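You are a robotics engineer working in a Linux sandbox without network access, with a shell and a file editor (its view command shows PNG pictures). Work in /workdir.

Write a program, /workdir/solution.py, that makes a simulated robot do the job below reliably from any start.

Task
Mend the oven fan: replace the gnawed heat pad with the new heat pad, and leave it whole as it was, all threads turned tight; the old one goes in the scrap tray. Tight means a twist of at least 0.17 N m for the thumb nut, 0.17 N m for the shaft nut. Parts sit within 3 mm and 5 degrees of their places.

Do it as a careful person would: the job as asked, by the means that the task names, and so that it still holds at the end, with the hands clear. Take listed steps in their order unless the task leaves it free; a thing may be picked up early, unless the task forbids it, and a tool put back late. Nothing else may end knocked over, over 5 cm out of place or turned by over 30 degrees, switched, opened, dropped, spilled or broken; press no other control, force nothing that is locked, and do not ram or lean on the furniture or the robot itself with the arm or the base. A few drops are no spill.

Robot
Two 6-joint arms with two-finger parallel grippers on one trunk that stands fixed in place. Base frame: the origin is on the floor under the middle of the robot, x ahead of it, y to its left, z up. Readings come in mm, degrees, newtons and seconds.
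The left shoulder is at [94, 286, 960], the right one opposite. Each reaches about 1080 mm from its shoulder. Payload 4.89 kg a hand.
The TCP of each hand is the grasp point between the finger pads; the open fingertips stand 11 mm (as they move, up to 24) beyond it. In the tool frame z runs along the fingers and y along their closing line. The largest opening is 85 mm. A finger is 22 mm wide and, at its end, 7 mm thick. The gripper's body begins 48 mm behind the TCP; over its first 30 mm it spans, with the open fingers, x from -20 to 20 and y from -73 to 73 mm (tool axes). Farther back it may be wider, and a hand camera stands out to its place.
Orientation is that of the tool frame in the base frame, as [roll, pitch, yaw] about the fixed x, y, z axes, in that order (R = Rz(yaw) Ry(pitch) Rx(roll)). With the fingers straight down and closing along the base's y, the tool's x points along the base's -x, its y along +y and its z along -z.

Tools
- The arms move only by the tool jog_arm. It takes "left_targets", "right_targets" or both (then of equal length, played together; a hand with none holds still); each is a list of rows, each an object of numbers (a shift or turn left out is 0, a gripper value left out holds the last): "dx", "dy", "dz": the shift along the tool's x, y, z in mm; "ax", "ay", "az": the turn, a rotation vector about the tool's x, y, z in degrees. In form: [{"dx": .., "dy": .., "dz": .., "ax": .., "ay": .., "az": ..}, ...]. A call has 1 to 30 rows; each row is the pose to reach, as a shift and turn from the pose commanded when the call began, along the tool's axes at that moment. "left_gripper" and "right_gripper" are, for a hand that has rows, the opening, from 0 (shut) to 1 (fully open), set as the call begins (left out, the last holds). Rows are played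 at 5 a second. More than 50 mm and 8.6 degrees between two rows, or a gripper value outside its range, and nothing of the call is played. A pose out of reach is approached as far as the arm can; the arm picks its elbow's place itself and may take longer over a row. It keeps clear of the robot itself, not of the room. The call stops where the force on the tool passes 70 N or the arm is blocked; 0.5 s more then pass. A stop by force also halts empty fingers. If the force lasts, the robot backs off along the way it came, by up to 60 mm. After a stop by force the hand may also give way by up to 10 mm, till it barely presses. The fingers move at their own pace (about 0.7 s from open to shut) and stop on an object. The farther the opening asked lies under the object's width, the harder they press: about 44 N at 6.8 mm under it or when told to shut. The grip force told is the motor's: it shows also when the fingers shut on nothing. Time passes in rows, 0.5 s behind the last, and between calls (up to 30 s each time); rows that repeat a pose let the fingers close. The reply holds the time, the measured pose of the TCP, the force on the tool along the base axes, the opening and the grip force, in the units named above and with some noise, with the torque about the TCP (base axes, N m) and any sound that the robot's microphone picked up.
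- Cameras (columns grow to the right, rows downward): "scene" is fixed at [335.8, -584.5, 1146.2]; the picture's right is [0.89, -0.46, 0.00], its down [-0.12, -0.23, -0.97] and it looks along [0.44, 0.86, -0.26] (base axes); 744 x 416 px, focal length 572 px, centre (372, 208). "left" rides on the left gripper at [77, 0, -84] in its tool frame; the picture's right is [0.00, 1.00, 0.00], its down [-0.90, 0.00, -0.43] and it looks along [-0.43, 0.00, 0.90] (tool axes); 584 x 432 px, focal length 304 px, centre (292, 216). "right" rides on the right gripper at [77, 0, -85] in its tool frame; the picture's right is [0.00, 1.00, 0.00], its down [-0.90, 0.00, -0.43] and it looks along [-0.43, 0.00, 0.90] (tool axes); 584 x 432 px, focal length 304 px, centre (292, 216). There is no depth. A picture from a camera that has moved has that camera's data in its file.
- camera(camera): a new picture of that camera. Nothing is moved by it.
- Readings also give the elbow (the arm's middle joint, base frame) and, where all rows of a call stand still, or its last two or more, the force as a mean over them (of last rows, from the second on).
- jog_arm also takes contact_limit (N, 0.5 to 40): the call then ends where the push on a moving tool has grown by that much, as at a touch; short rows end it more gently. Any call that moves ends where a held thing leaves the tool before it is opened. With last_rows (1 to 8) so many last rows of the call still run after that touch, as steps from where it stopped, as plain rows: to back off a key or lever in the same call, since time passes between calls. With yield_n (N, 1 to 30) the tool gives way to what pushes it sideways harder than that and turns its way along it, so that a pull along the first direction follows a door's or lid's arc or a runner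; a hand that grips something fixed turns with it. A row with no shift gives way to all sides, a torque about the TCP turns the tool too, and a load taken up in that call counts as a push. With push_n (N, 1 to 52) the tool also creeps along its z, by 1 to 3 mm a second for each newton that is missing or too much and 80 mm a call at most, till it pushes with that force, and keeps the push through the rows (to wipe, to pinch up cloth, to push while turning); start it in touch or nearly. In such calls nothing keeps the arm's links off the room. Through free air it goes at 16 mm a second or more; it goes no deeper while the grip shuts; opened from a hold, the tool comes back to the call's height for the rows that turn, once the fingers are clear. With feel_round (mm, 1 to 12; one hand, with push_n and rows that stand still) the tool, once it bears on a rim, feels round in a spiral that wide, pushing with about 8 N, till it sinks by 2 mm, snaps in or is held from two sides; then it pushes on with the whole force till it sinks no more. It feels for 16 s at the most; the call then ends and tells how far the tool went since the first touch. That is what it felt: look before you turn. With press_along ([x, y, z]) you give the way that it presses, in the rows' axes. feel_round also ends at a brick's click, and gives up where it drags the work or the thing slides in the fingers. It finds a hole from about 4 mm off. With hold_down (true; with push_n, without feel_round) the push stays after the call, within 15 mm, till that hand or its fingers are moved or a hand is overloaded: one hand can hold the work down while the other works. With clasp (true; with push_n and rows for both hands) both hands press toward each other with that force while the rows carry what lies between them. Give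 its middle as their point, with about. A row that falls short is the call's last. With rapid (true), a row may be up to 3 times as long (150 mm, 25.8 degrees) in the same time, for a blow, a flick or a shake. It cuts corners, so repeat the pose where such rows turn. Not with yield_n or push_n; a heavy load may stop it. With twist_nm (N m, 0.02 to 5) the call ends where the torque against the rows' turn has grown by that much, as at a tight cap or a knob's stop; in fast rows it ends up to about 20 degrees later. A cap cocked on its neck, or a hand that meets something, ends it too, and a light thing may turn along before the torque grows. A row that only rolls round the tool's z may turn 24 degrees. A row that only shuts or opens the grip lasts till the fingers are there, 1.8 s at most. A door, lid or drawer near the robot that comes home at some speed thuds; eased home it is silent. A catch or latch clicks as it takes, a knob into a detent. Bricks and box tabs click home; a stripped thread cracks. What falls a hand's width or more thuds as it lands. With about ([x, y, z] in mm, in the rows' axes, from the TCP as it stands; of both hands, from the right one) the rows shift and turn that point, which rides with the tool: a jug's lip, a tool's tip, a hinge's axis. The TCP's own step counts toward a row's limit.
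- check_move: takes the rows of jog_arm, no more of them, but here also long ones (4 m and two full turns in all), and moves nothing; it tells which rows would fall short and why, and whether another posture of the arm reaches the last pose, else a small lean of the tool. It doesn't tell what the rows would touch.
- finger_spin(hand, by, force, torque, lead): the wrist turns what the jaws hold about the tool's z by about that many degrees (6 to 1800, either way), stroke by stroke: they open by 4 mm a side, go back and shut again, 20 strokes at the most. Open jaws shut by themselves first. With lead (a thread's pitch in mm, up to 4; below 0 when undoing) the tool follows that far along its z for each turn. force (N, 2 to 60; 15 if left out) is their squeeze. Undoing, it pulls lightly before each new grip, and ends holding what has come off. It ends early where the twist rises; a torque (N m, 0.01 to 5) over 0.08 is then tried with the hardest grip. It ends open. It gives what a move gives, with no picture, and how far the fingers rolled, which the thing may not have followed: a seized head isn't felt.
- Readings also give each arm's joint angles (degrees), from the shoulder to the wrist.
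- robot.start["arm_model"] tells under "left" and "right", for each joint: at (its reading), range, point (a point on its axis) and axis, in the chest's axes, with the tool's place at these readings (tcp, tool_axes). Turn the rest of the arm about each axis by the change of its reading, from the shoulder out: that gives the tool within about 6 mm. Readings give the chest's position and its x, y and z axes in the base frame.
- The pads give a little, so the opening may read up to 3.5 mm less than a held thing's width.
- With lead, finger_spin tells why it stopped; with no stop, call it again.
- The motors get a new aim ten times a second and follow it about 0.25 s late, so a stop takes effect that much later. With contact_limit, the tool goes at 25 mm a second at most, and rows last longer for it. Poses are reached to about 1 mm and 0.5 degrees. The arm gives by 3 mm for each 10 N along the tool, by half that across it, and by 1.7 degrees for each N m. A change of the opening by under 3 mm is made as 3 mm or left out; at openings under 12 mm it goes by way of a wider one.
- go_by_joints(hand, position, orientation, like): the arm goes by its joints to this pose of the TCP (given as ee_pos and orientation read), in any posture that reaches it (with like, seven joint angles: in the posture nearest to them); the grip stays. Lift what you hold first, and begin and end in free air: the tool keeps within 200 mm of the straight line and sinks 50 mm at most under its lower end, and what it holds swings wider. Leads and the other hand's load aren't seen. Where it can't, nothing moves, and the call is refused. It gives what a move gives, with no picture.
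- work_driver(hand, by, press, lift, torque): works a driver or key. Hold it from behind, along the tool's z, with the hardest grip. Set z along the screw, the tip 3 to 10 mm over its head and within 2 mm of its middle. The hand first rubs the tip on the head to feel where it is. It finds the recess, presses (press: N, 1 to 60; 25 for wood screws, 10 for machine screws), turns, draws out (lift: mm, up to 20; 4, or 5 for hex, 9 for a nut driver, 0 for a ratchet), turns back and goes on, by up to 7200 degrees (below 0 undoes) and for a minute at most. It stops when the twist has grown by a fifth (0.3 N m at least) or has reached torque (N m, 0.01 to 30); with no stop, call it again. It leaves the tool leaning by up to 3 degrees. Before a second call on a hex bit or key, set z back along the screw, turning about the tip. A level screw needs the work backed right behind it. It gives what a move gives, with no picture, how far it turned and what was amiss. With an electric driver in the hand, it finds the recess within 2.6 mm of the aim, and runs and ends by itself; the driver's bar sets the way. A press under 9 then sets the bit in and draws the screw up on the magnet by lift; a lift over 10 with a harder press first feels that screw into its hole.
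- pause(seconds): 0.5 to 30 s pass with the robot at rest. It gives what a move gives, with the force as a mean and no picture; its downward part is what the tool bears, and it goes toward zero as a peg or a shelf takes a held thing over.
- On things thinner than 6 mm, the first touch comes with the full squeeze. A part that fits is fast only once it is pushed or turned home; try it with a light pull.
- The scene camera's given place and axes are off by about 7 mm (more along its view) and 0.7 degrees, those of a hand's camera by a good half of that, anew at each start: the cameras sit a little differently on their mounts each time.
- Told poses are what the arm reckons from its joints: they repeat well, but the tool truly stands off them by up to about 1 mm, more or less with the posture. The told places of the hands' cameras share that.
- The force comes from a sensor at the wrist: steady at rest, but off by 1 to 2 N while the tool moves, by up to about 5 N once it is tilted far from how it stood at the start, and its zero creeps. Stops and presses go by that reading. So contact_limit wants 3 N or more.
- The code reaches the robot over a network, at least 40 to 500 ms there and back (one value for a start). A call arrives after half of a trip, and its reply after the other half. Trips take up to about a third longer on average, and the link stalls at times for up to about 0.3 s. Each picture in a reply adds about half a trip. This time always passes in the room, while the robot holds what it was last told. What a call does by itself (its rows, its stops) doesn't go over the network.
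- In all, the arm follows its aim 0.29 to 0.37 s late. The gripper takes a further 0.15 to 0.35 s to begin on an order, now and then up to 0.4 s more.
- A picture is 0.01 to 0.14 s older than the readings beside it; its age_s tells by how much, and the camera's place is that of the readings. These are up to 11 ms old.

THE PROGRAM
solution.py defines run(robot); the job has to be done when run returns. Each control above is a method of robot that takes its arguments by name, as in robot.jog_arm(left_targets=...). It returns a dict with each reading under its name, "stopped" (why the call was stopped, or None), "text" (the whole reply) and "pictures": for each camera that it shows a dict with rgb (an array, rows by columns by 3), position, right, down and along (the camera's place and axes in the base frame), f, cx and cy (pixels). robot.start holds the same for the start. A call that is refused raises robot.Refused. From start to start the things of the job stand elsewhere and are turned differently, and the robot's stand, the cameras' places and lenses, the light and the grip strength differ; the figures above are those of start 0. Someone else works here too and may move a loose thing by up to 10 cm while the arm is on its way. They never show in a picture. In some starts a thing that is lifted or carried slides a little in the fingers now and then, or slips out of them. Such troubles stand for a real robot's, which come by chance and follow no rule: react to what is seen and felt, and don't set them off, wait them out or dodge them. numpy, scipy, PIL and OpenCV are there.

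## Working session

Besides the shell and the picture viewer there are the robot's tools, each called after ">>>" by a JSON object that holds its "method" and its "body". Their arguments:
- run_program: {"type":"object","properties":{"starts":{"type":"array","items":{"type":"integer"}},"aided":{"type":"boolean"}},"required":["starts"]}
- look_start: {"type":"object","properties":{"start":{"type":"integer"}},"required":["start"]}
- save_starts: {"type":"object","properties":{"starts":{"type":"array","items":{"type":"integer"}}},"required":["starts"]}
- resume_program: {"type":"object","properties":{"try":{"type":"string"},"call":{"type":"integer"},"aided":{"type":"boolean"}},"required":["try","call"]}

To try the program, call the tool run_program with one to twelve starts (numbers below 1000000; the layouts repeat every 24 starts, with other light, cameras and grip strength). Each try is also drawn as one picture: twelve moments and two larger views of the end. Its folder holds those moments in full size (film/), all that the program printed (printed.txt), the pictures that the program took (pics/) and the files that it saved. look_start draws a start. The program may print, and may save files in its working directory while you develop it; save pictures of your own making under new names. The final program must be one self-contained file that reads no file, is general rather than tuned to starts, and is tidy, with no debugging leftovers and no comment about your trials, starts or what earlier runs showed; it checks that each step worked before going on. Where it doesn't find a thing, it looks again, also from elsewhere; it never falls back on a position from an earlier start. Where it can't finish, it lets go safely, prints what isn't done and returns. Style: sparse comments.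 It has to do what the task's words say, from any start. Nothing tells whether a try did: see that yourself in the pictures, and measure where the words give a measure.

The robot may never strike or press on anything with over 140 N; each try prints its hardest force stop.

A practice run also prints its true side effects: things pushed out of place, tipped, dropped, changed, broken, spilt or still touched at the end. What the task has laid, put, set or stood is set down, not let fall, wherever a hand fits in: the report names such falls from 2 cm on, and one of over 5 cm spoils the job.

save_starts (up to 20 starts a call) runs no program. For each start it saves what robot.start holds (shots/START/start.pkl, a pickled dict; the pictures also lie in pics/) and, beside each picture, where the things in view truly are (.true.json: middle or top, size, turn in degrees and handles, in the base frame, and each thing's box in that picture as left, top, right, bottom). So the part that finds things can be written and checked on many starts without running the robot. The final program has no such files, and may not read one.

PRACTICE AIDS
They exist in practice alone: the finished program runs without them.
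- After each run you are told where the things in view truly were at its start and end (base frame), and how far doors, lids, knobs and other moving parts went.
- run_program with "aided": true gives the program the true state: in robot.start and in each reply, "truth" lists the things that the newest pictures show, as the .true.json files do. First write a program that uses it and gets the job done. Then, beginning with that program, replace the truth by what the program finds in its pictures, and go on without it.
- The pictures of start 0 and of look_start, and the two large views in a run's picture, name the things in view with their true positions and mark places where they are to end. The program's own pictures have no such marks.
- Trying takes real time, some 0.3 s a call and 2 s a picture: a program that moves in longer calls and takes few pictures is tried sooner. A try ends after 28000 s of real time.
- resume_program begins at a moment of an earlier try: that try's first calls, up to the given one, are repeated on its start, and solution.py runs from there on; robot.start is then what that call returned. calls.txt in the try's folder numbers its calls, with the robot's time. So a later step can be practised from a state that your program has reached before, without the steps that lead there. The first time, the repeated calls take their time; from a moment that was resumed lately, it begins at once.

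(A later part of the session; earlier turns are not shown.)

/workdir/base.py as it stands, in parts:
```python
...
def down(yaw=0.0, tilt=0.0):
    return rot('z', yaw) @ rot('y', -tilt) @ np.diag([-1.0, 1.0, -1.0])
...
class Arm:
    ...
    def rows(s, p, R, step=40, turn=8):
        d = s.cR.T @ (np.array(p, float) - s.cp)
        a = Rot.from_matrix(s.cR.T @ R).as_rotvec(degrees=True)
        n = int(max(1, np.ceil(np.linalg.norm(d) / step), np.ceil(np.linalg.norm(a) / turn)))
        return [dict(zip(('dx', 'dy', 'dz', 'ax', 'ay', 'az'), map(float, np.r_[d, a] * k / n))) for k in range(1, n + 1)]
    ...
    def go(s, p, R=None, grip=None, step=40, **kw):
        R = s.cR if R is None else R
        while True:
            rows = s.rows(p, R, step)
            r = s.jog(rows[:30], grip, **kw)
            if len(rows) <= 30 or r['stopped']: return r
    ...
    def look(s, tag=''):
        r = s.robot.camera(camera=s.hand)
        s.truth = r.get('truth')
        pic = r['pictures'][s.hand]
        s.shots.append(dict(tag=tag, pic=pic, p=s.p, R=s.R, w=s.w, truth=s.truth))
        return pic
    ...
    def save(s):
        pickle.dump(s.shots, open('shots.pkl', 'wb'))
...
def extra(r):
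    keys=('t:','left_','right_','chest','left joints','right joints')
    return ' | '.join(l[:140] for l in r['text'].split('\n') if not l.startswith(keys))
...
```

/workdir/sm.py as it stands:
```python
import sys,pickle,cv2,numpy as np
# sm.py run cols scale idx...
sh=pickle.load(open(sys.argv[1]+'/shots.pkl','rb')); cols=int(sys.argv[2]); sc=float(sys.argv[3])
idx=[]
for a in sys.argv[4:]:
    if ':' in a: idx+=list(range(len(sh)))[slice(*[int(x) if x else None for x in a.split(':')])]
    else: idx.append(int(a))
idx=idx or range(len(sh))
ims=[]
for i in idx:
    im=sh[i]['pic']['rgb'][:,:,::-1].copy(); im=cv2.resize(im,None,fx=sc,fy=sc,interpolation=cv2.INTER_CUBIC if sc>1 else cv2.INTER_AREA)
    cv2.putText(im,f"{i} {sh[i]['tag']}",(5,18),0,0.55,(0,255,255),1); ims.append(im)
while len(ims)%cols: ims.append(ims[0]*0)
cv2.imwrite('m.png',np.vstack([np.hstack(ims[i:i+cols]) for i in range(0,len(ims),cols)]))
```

View /workdir/m.png

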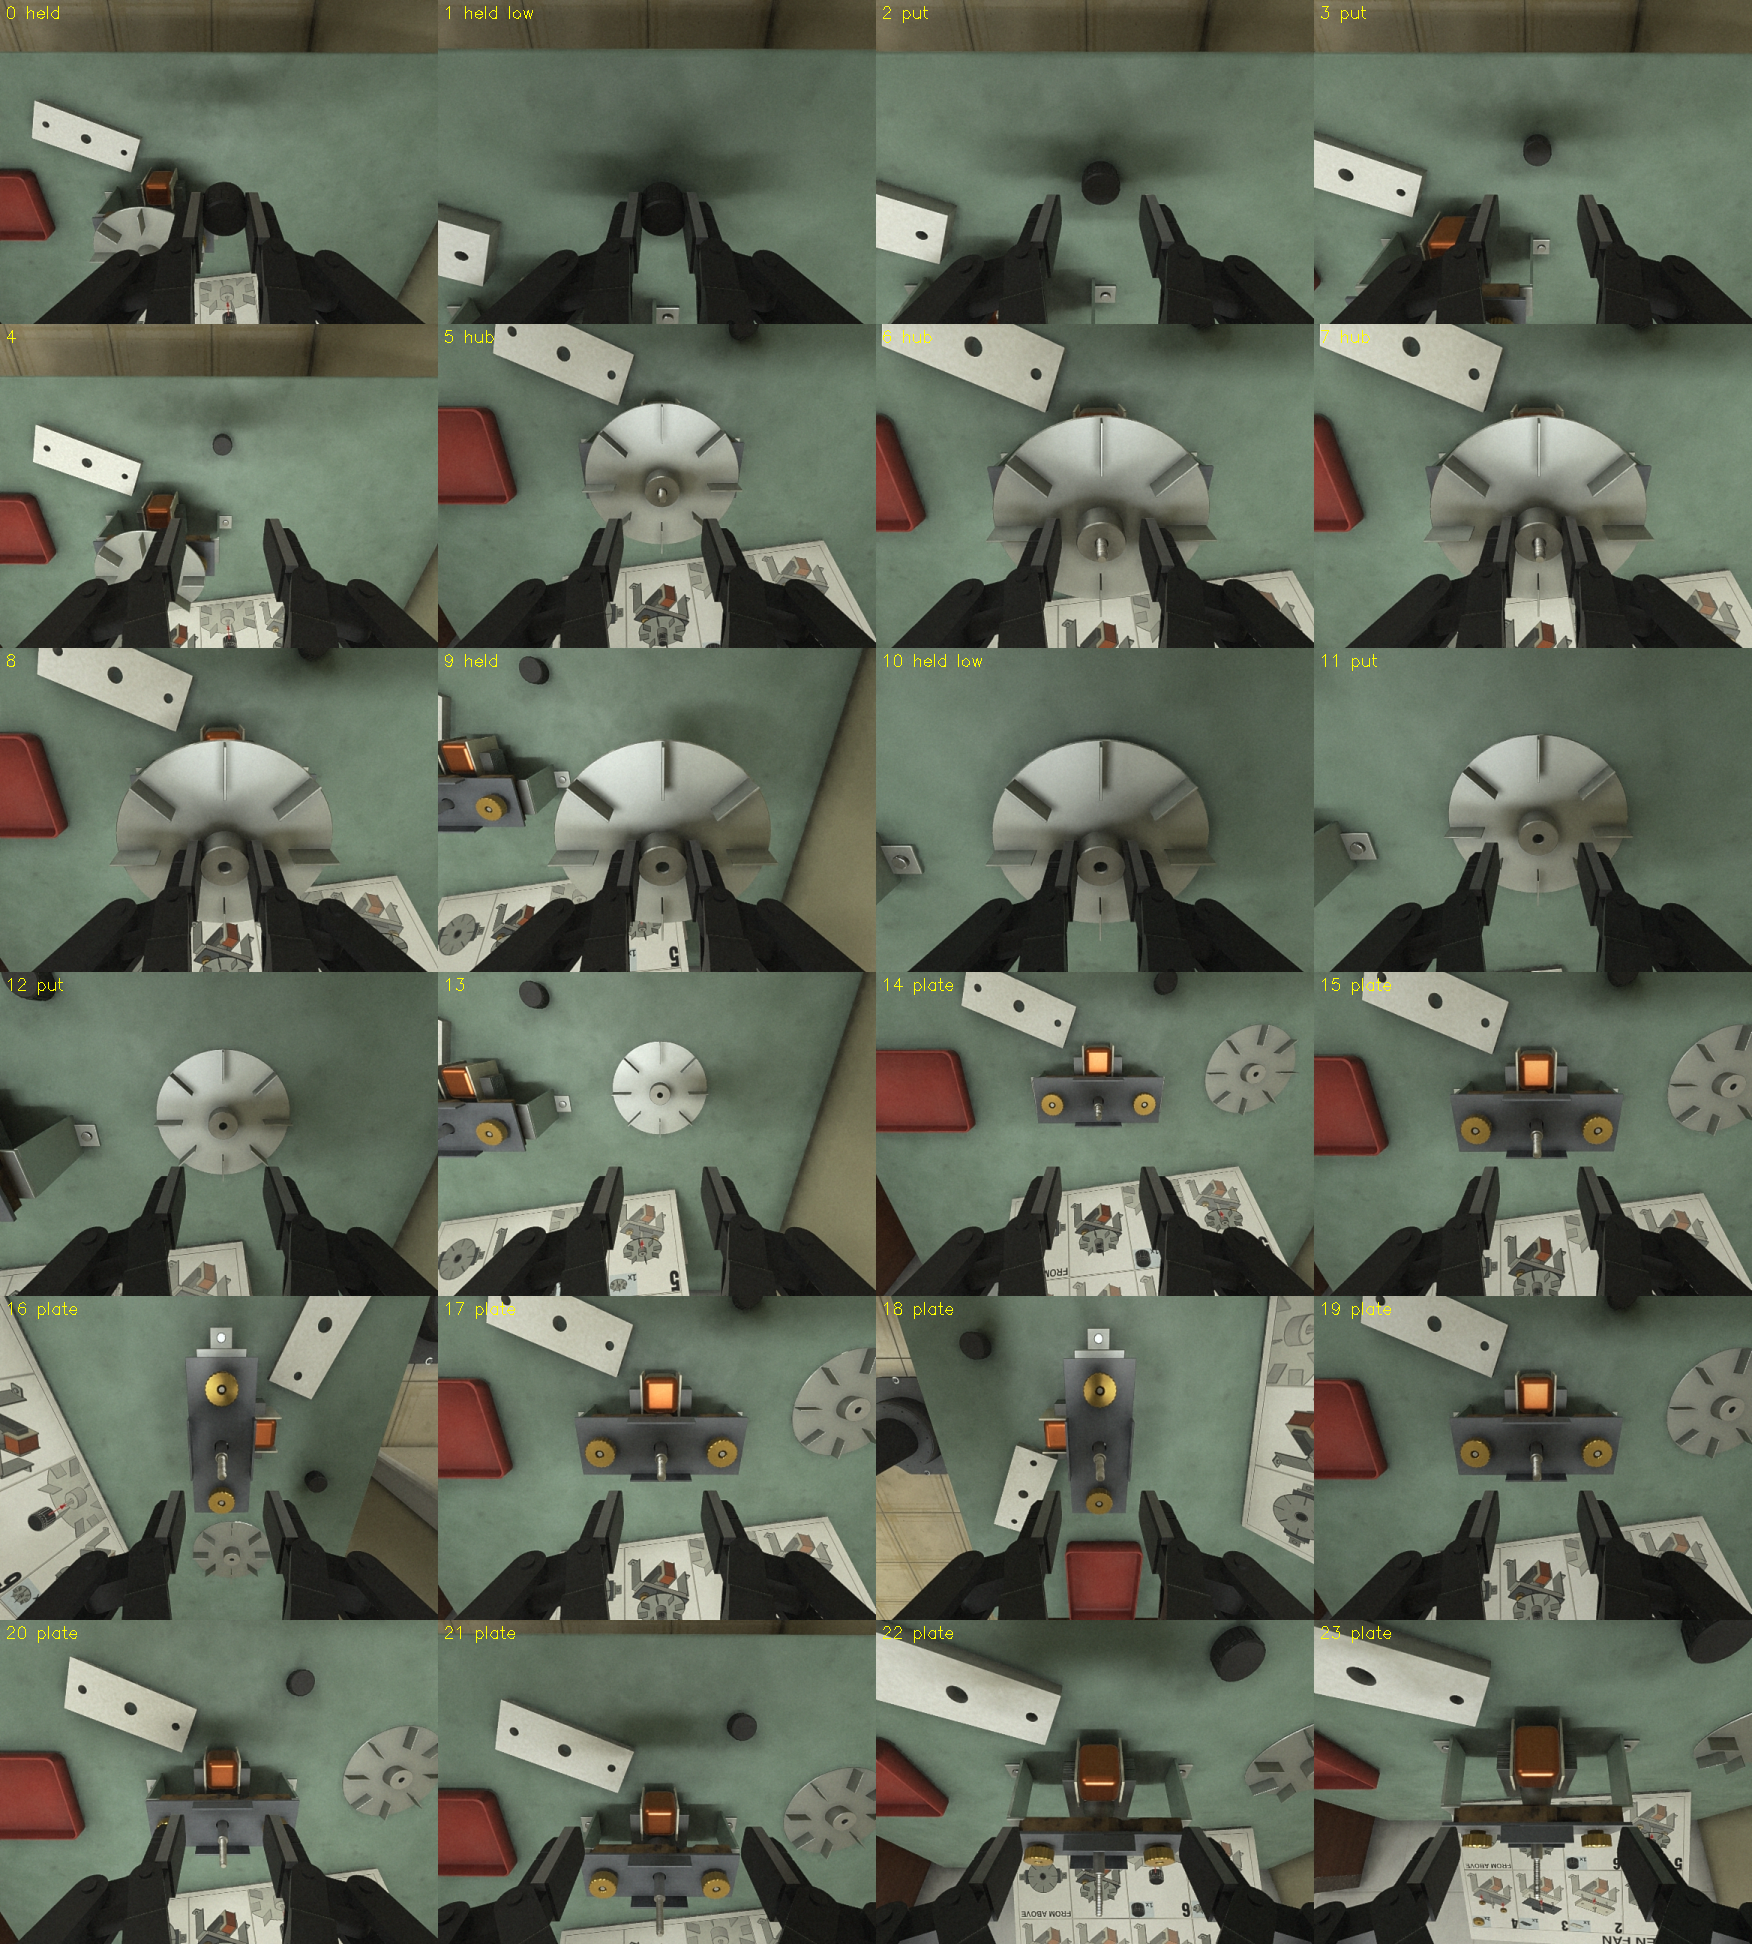

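```bash
cd /workdir; python sm.py runs/009_start0 4 0.75 0 2 3 9 10 11 14 16 19 20 22 23 26 28 31 32 33 34 35 41
```

```text
(no output)
```

View /workdir/m.png

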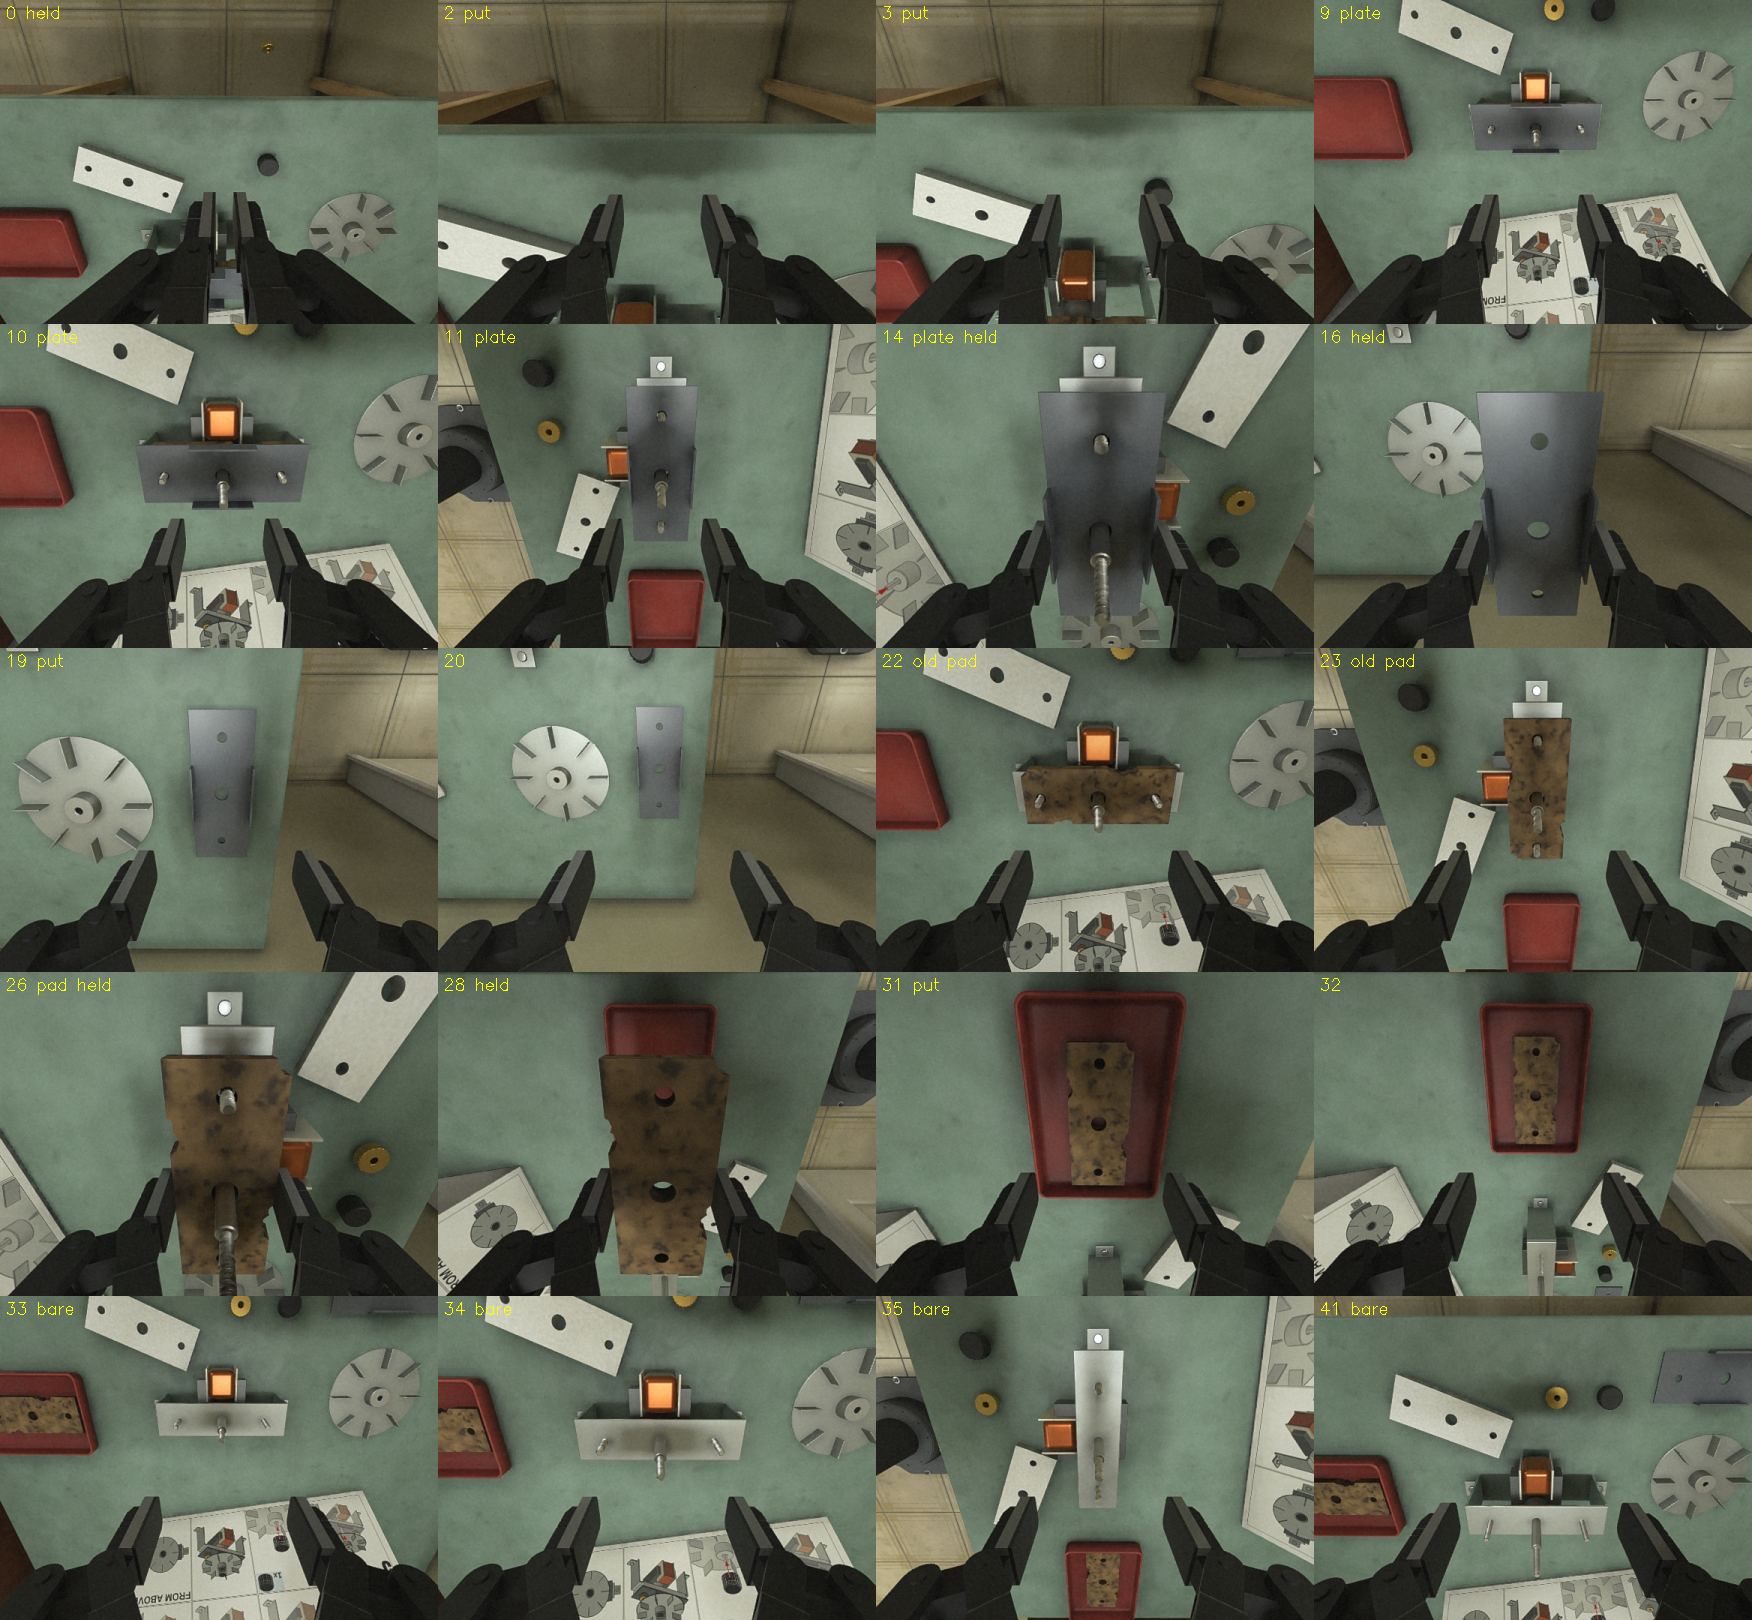

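```bash
cd /workdir; python - <<'E'
import pickle,numpy as np
s=pickle.load(open('shots/0/start.pkl','rb'))
print(s.keys()); print(s['arm_model']['left']); print({k:(v if k!='rgb' else v.shape) for k,v in s['pictures']['left'].items()})
for i in range(24):
    s=pickle.load(open(f'shots/{i}/start.pkl','rb')); print(i,s['chest position'],s['left_ee_pos'],s['right_ee_pos'],s['left_joint angles'],round(s['pictures']['left']['f']),s['pictures']['left']['rgb'].shape)
E
cat base.py > solution.py; cat >> solution.py <<'E'
def run(robot):
    A={h:Arm(robot,h) for h in('left','right')}
    shots=[]
    for h,a in A.items():
        a.shots=shots
        a.go(a.cp,down(0,22)); a.look('first '+h)
    T={}
    for s in shots:
        for t in s['truth']: T[t['name']]=t
    c=np.array(T['fan impeller']['centre']); c[2]=740
    h='left' if c[1]>0 else 'right'; L=A[h]; O=A['right' if h=='left' else 'left']
    O.go((400,-420 if h=='left' else 420,O.cp[2]),down(0))
    base=np.array([60,420 if h=='left' else -420,740.]); u=c-base; az=np.degrees(np.arctan2(u[1],u[0])); u/=np.linalg.norm(u); v=np.cross([0,0,1],u)
    Z=np.array([0,0,1.])
    for k,(d,e,z,yaw,tilt) in enumerate([(-100,0,260,0,10),(-30,0,195,0,25),(-20,0,215,-110,0),(-60,40,200,-60,0),(0,0,190,0,0),(-60,-40,200,60,0),(-20,0,215,110,0),(-30,0,195,70,20),(-110,0,290,60,0),(-110,0,290,-60,0)]):
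        L.go(c+d*u+e*v+z*Z,down(az+yaw,tilt)); L.look(f'cal{k}')
        print(k,round(az),L.r[h+'_joint angles'],L.r.get(h+" joints allow a turn about the tool's z of"),np.round(L.p-(c+d*u+e*v+z*Z),1),extra(L.r))
    t=T.get('scrap tray')
    if t:
        r=robot.check_move(**{h+'_targets':L.rows(np.array(t['top'])+[0,0,60],down(0),4000,400)})
        print({k:v for k,v in r.items() if k!='truth'})
    L.save()
E
```

```text
dict_keys(['stopped', 'text', 't', 'left_ee_pos', 'left_orientation', 'left_ft_force', 'left_moment', 'left_width', 'left_grip_force', 'left_joint angles', 'left_elbow', 'right_ee_pos', 'right_orientation', 'right_ft_force', 'right_moment', 'right_width', 'right_grip_force', 'right_joint angles', 'right_elbow', 'chest position', 'chest axes', 'pictures', 'arm_model'])
{'at': [-14.28, -3.53, 0.01, 92.06, 88.53, 89.98, -14.29], 'range': [[-170.0, 170.0], [-95.0, 112.0], [0.0, 0.0], [2.0, 164.0], [-66.0, 273.0], [-170.0, 170.0], [-175.0, 175.0]], 'point': [[60.0, 420.0, 0.0], [94.0, 286.3, 0.0], [94.0, 286.3, 0.0], [36.3, 406.8, 424.2], [416.1, 503.4, 434.3], [447.4, 380.3, 434.3], [544.4, 405.0, 334.3]], 'axis': [[0.0, 0.0, -1.0], [-0.2466, 0.9691, 0.0], [0.0, 0.0, 0.0], [-0.2466, 0.9691, 0.0], [0.2466, -0.9691, 0.0], [0.9691, 0.2466, 0.0001], [-0.0002, 0.0003, 1.0]], 'slides': [False, False, False, False, False, False, False], 'tcp': [544.4, 404.9, 192.3], 'tool_axes': [[-1.0, 0.0003, -0.0002], [0.0003, 1.0, -0.0003], [0.0002, -0.0003, -1.0]]}
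{'position': array([ 467.2,  404.5, 1236.3]), 'right': array([1.5e-03, 1.0e+00, 1.0e-04]), 'down': array([ 0.9019, -0.0014,  0.4319]), 'along': array([ 4.319e-01, -6.000e-04, -9.019e-01]), 'f': 304.2, 'cx': 292.0, 'cy': 216.0, 'age_s': 0.041, 'rgb': (432, 584, 3)}
0 [0.2, -0.0, 959.8] [544.4, 404.8, 1152.5] [539.7, -150.4, 1106.3] [-14.3, -3.5, 0.0, 92.1, 88.5, 90.0, -14.3] 304 (432, 584, 3)
1 [0.1, -0.2, 960.2] [581.2, 546.3, 1097.1] [471.8, -45.3, 1120.8] [-28.1, 4.0, 0.0, 92.6, 96.6, 90.0, -28.1] 304 (432, 584, 3)
2 [0.0, 0.2, 960.1] [528.2, 394.6, 1144.2] [467.9, -76.8, 1137.2] [-13.5, -5.8, 0.0, 95.3, 89.6, 90.0, -13.5] 304 (432, 584, 3)
3 [-0.0, 0.2, 960.0] [551.5, 100.9, 1114.3] [655.2, -368.9, 1066.8] [19.8, 10.7, 0.0, 82.4, 93.1, 90.0, 19.7] 304 (432, 584, 3)
4 [-0.0, -0.2, 960.1] [618.2, 519.0, 1154.8] [469.7, -68.0, 1154.6] [-23.8, 8.0, 0.0, 79.7, 87.7, 90.0, -23.8] 304 (432, 584, 3)
5 [0.1, -0.0, 959.9] [518.4, 478.0, 1137.8] [468.1, -74.1, 1163.9] [-24.1, -6.8, 0.0, 97.1, 90.3, 90.0, -24.1] 304 (432, 584, 3)
6 [0.0, -0.1, 960.0] [557.3, 384.1, 1092.1] [537.2, -157.7, 1123.2] [-11.5, -1.1, 0.0, 98.5, 97.4, 90.0, -11.5] 304 (432, 584, 3)
7 [-0.2, 0.1, 960.0] [609.5, 448.9, 1094.7] [557.9, -51.9, 1071.5] [-17.2, 5.9, 0.0, 90.9, 96.8, 89.8, -17.2] 304 (432, 584, 3)
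8 [-0.0, 0.0, 959.9] [544.1, 383.2, 1065.4] [470.8, -53.0, 1117.5] [-11.7, -2.4, 0.0, 103.7, 101.3, 90.0, -11.8] 304 (432, 584, 3)
9 [-0.0, 0.0, 960.1] [562.2, 380.0, 1064.9] [469.8, -68.9, 1144.1] [-10.9, 0.2, 0.0, 101.3, 101.5, 90.0, -10.9] 304 (432, 584, 3)
10 [0.1, -0.1, 959.9] [643.5, 483.4, 1131.2] [467.0, -84.5, 1161.8] [-19.4, 10.7, 0.0, 79.9, 90.7, 90.0, -19.4] 304 (432, 584, 3)
11 [-0.1, 0.0, 960.0] [466.8, 310.1, 1155.5] [472.8, -37.3, 1130.4] [-3.5, -12.5, 0.0, 99.2, 86.7, 90.0, -3.5] 304 (432, 584, 3)
12 [0.0, -0.0, 959.9] [578.0, 393.9, 1081.3] [471.2, -54.6, 1115.2] [-12.1, 1.9, 0.0, 97.1, 99.0, 90.0, -12.1] 304 (432, 584, 3)
13 [-0.2, 0.0, 960.1] [566.8, 512.4, 1085.2] [470.8, -52.6, 1113.2] [-25.4, 1.4, 0.0, 97.1, 98.4, 90.0, -25.3] 304 (432, 584, 3)
14 [0.1, 0.1, 959.8] [492.3, 467.8, 1130.7] [463.4, -100.4, 1165.7] [-24.3, -10.6, 0.0, 101.3, 90.7, 90.0, -24.2] 304 (432, 584, 3)
15 [-0.0, 0.1, 960.1] [612.7, 412.3, 1130.7] [574.8, -159.8, 1123.6] [-13.3, 6.0, 0.0, 85.5, 91.4, 89.9, -13.3] 304 (432, 584, 3)
16 [-0.0, -0.0, 960.1] [453.8, 501.8, 1067.6] [470.1, -60.1, 1165.4] [-31.3, -14.8, 0.0, 113.8, 99.1, 89.9, -31.3] 304 (432, 584, 3)
17 [0.0, 0.1, 960.1] [539.8, 523.1, 1063.0] [474.0, 17.1, 1109.9] [-28.0, -1.6, 0.0, 103.3, 101.8, 90.0, -28.1] 304 (432, 584, 3)
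18 [0.1, 0.2, 960.0] [581.6, 426.7, 1156.4] [548.4, -116.7, 1140.1] [-15.7, 1.6, 0.0, 86.4, 88.0, 89.9, -15.7] 304 (432, 584, 3)
19 [0.1, 0.0, 959.9] [427.8, 419.7, 1130.4] [469.2, -69.3, 1170.2] [-21.3, -20.6, 0.0, 108.5, 87.9, 90.0, -21.5] 304 (432, 584, 3)
20 [0.1, -0.1, 960.0] [584.8, 482.8, 1111.7] [555.8, -69.5, 1098.4] [-21.5, 2.7, 0.0, 91.8, 94.5, 90.0, -21.6] 304 (432, 584, 3)
21 [0.2, 0.0, 960.0] [532.5, 543.8, 1130.4] [470.0, -63.5, 1126.0] [-30.6, -3.0, 0.0, 94.7, 91.7, 90.0, -30.6] 304 (432, 584, 3)
22 [-0.0, 0.1, 960.1] [660.1, 402.5, 1110.4] [470.1, -65.8, 1123.0] [-11.3, 12.7, 0.0, 80.5, 93.3, 90.0, -11.3] 304 (432, 584, 3)
23 [-0.0, -0.1, 960.0] [479.8, 396.1, 1084.9] [550.5, -105.1, 1139.9] [-15.3, -12.3, 0.0, 109.4, 97.1, 90.0, -15.3] 304 (432, 584, 3)
```

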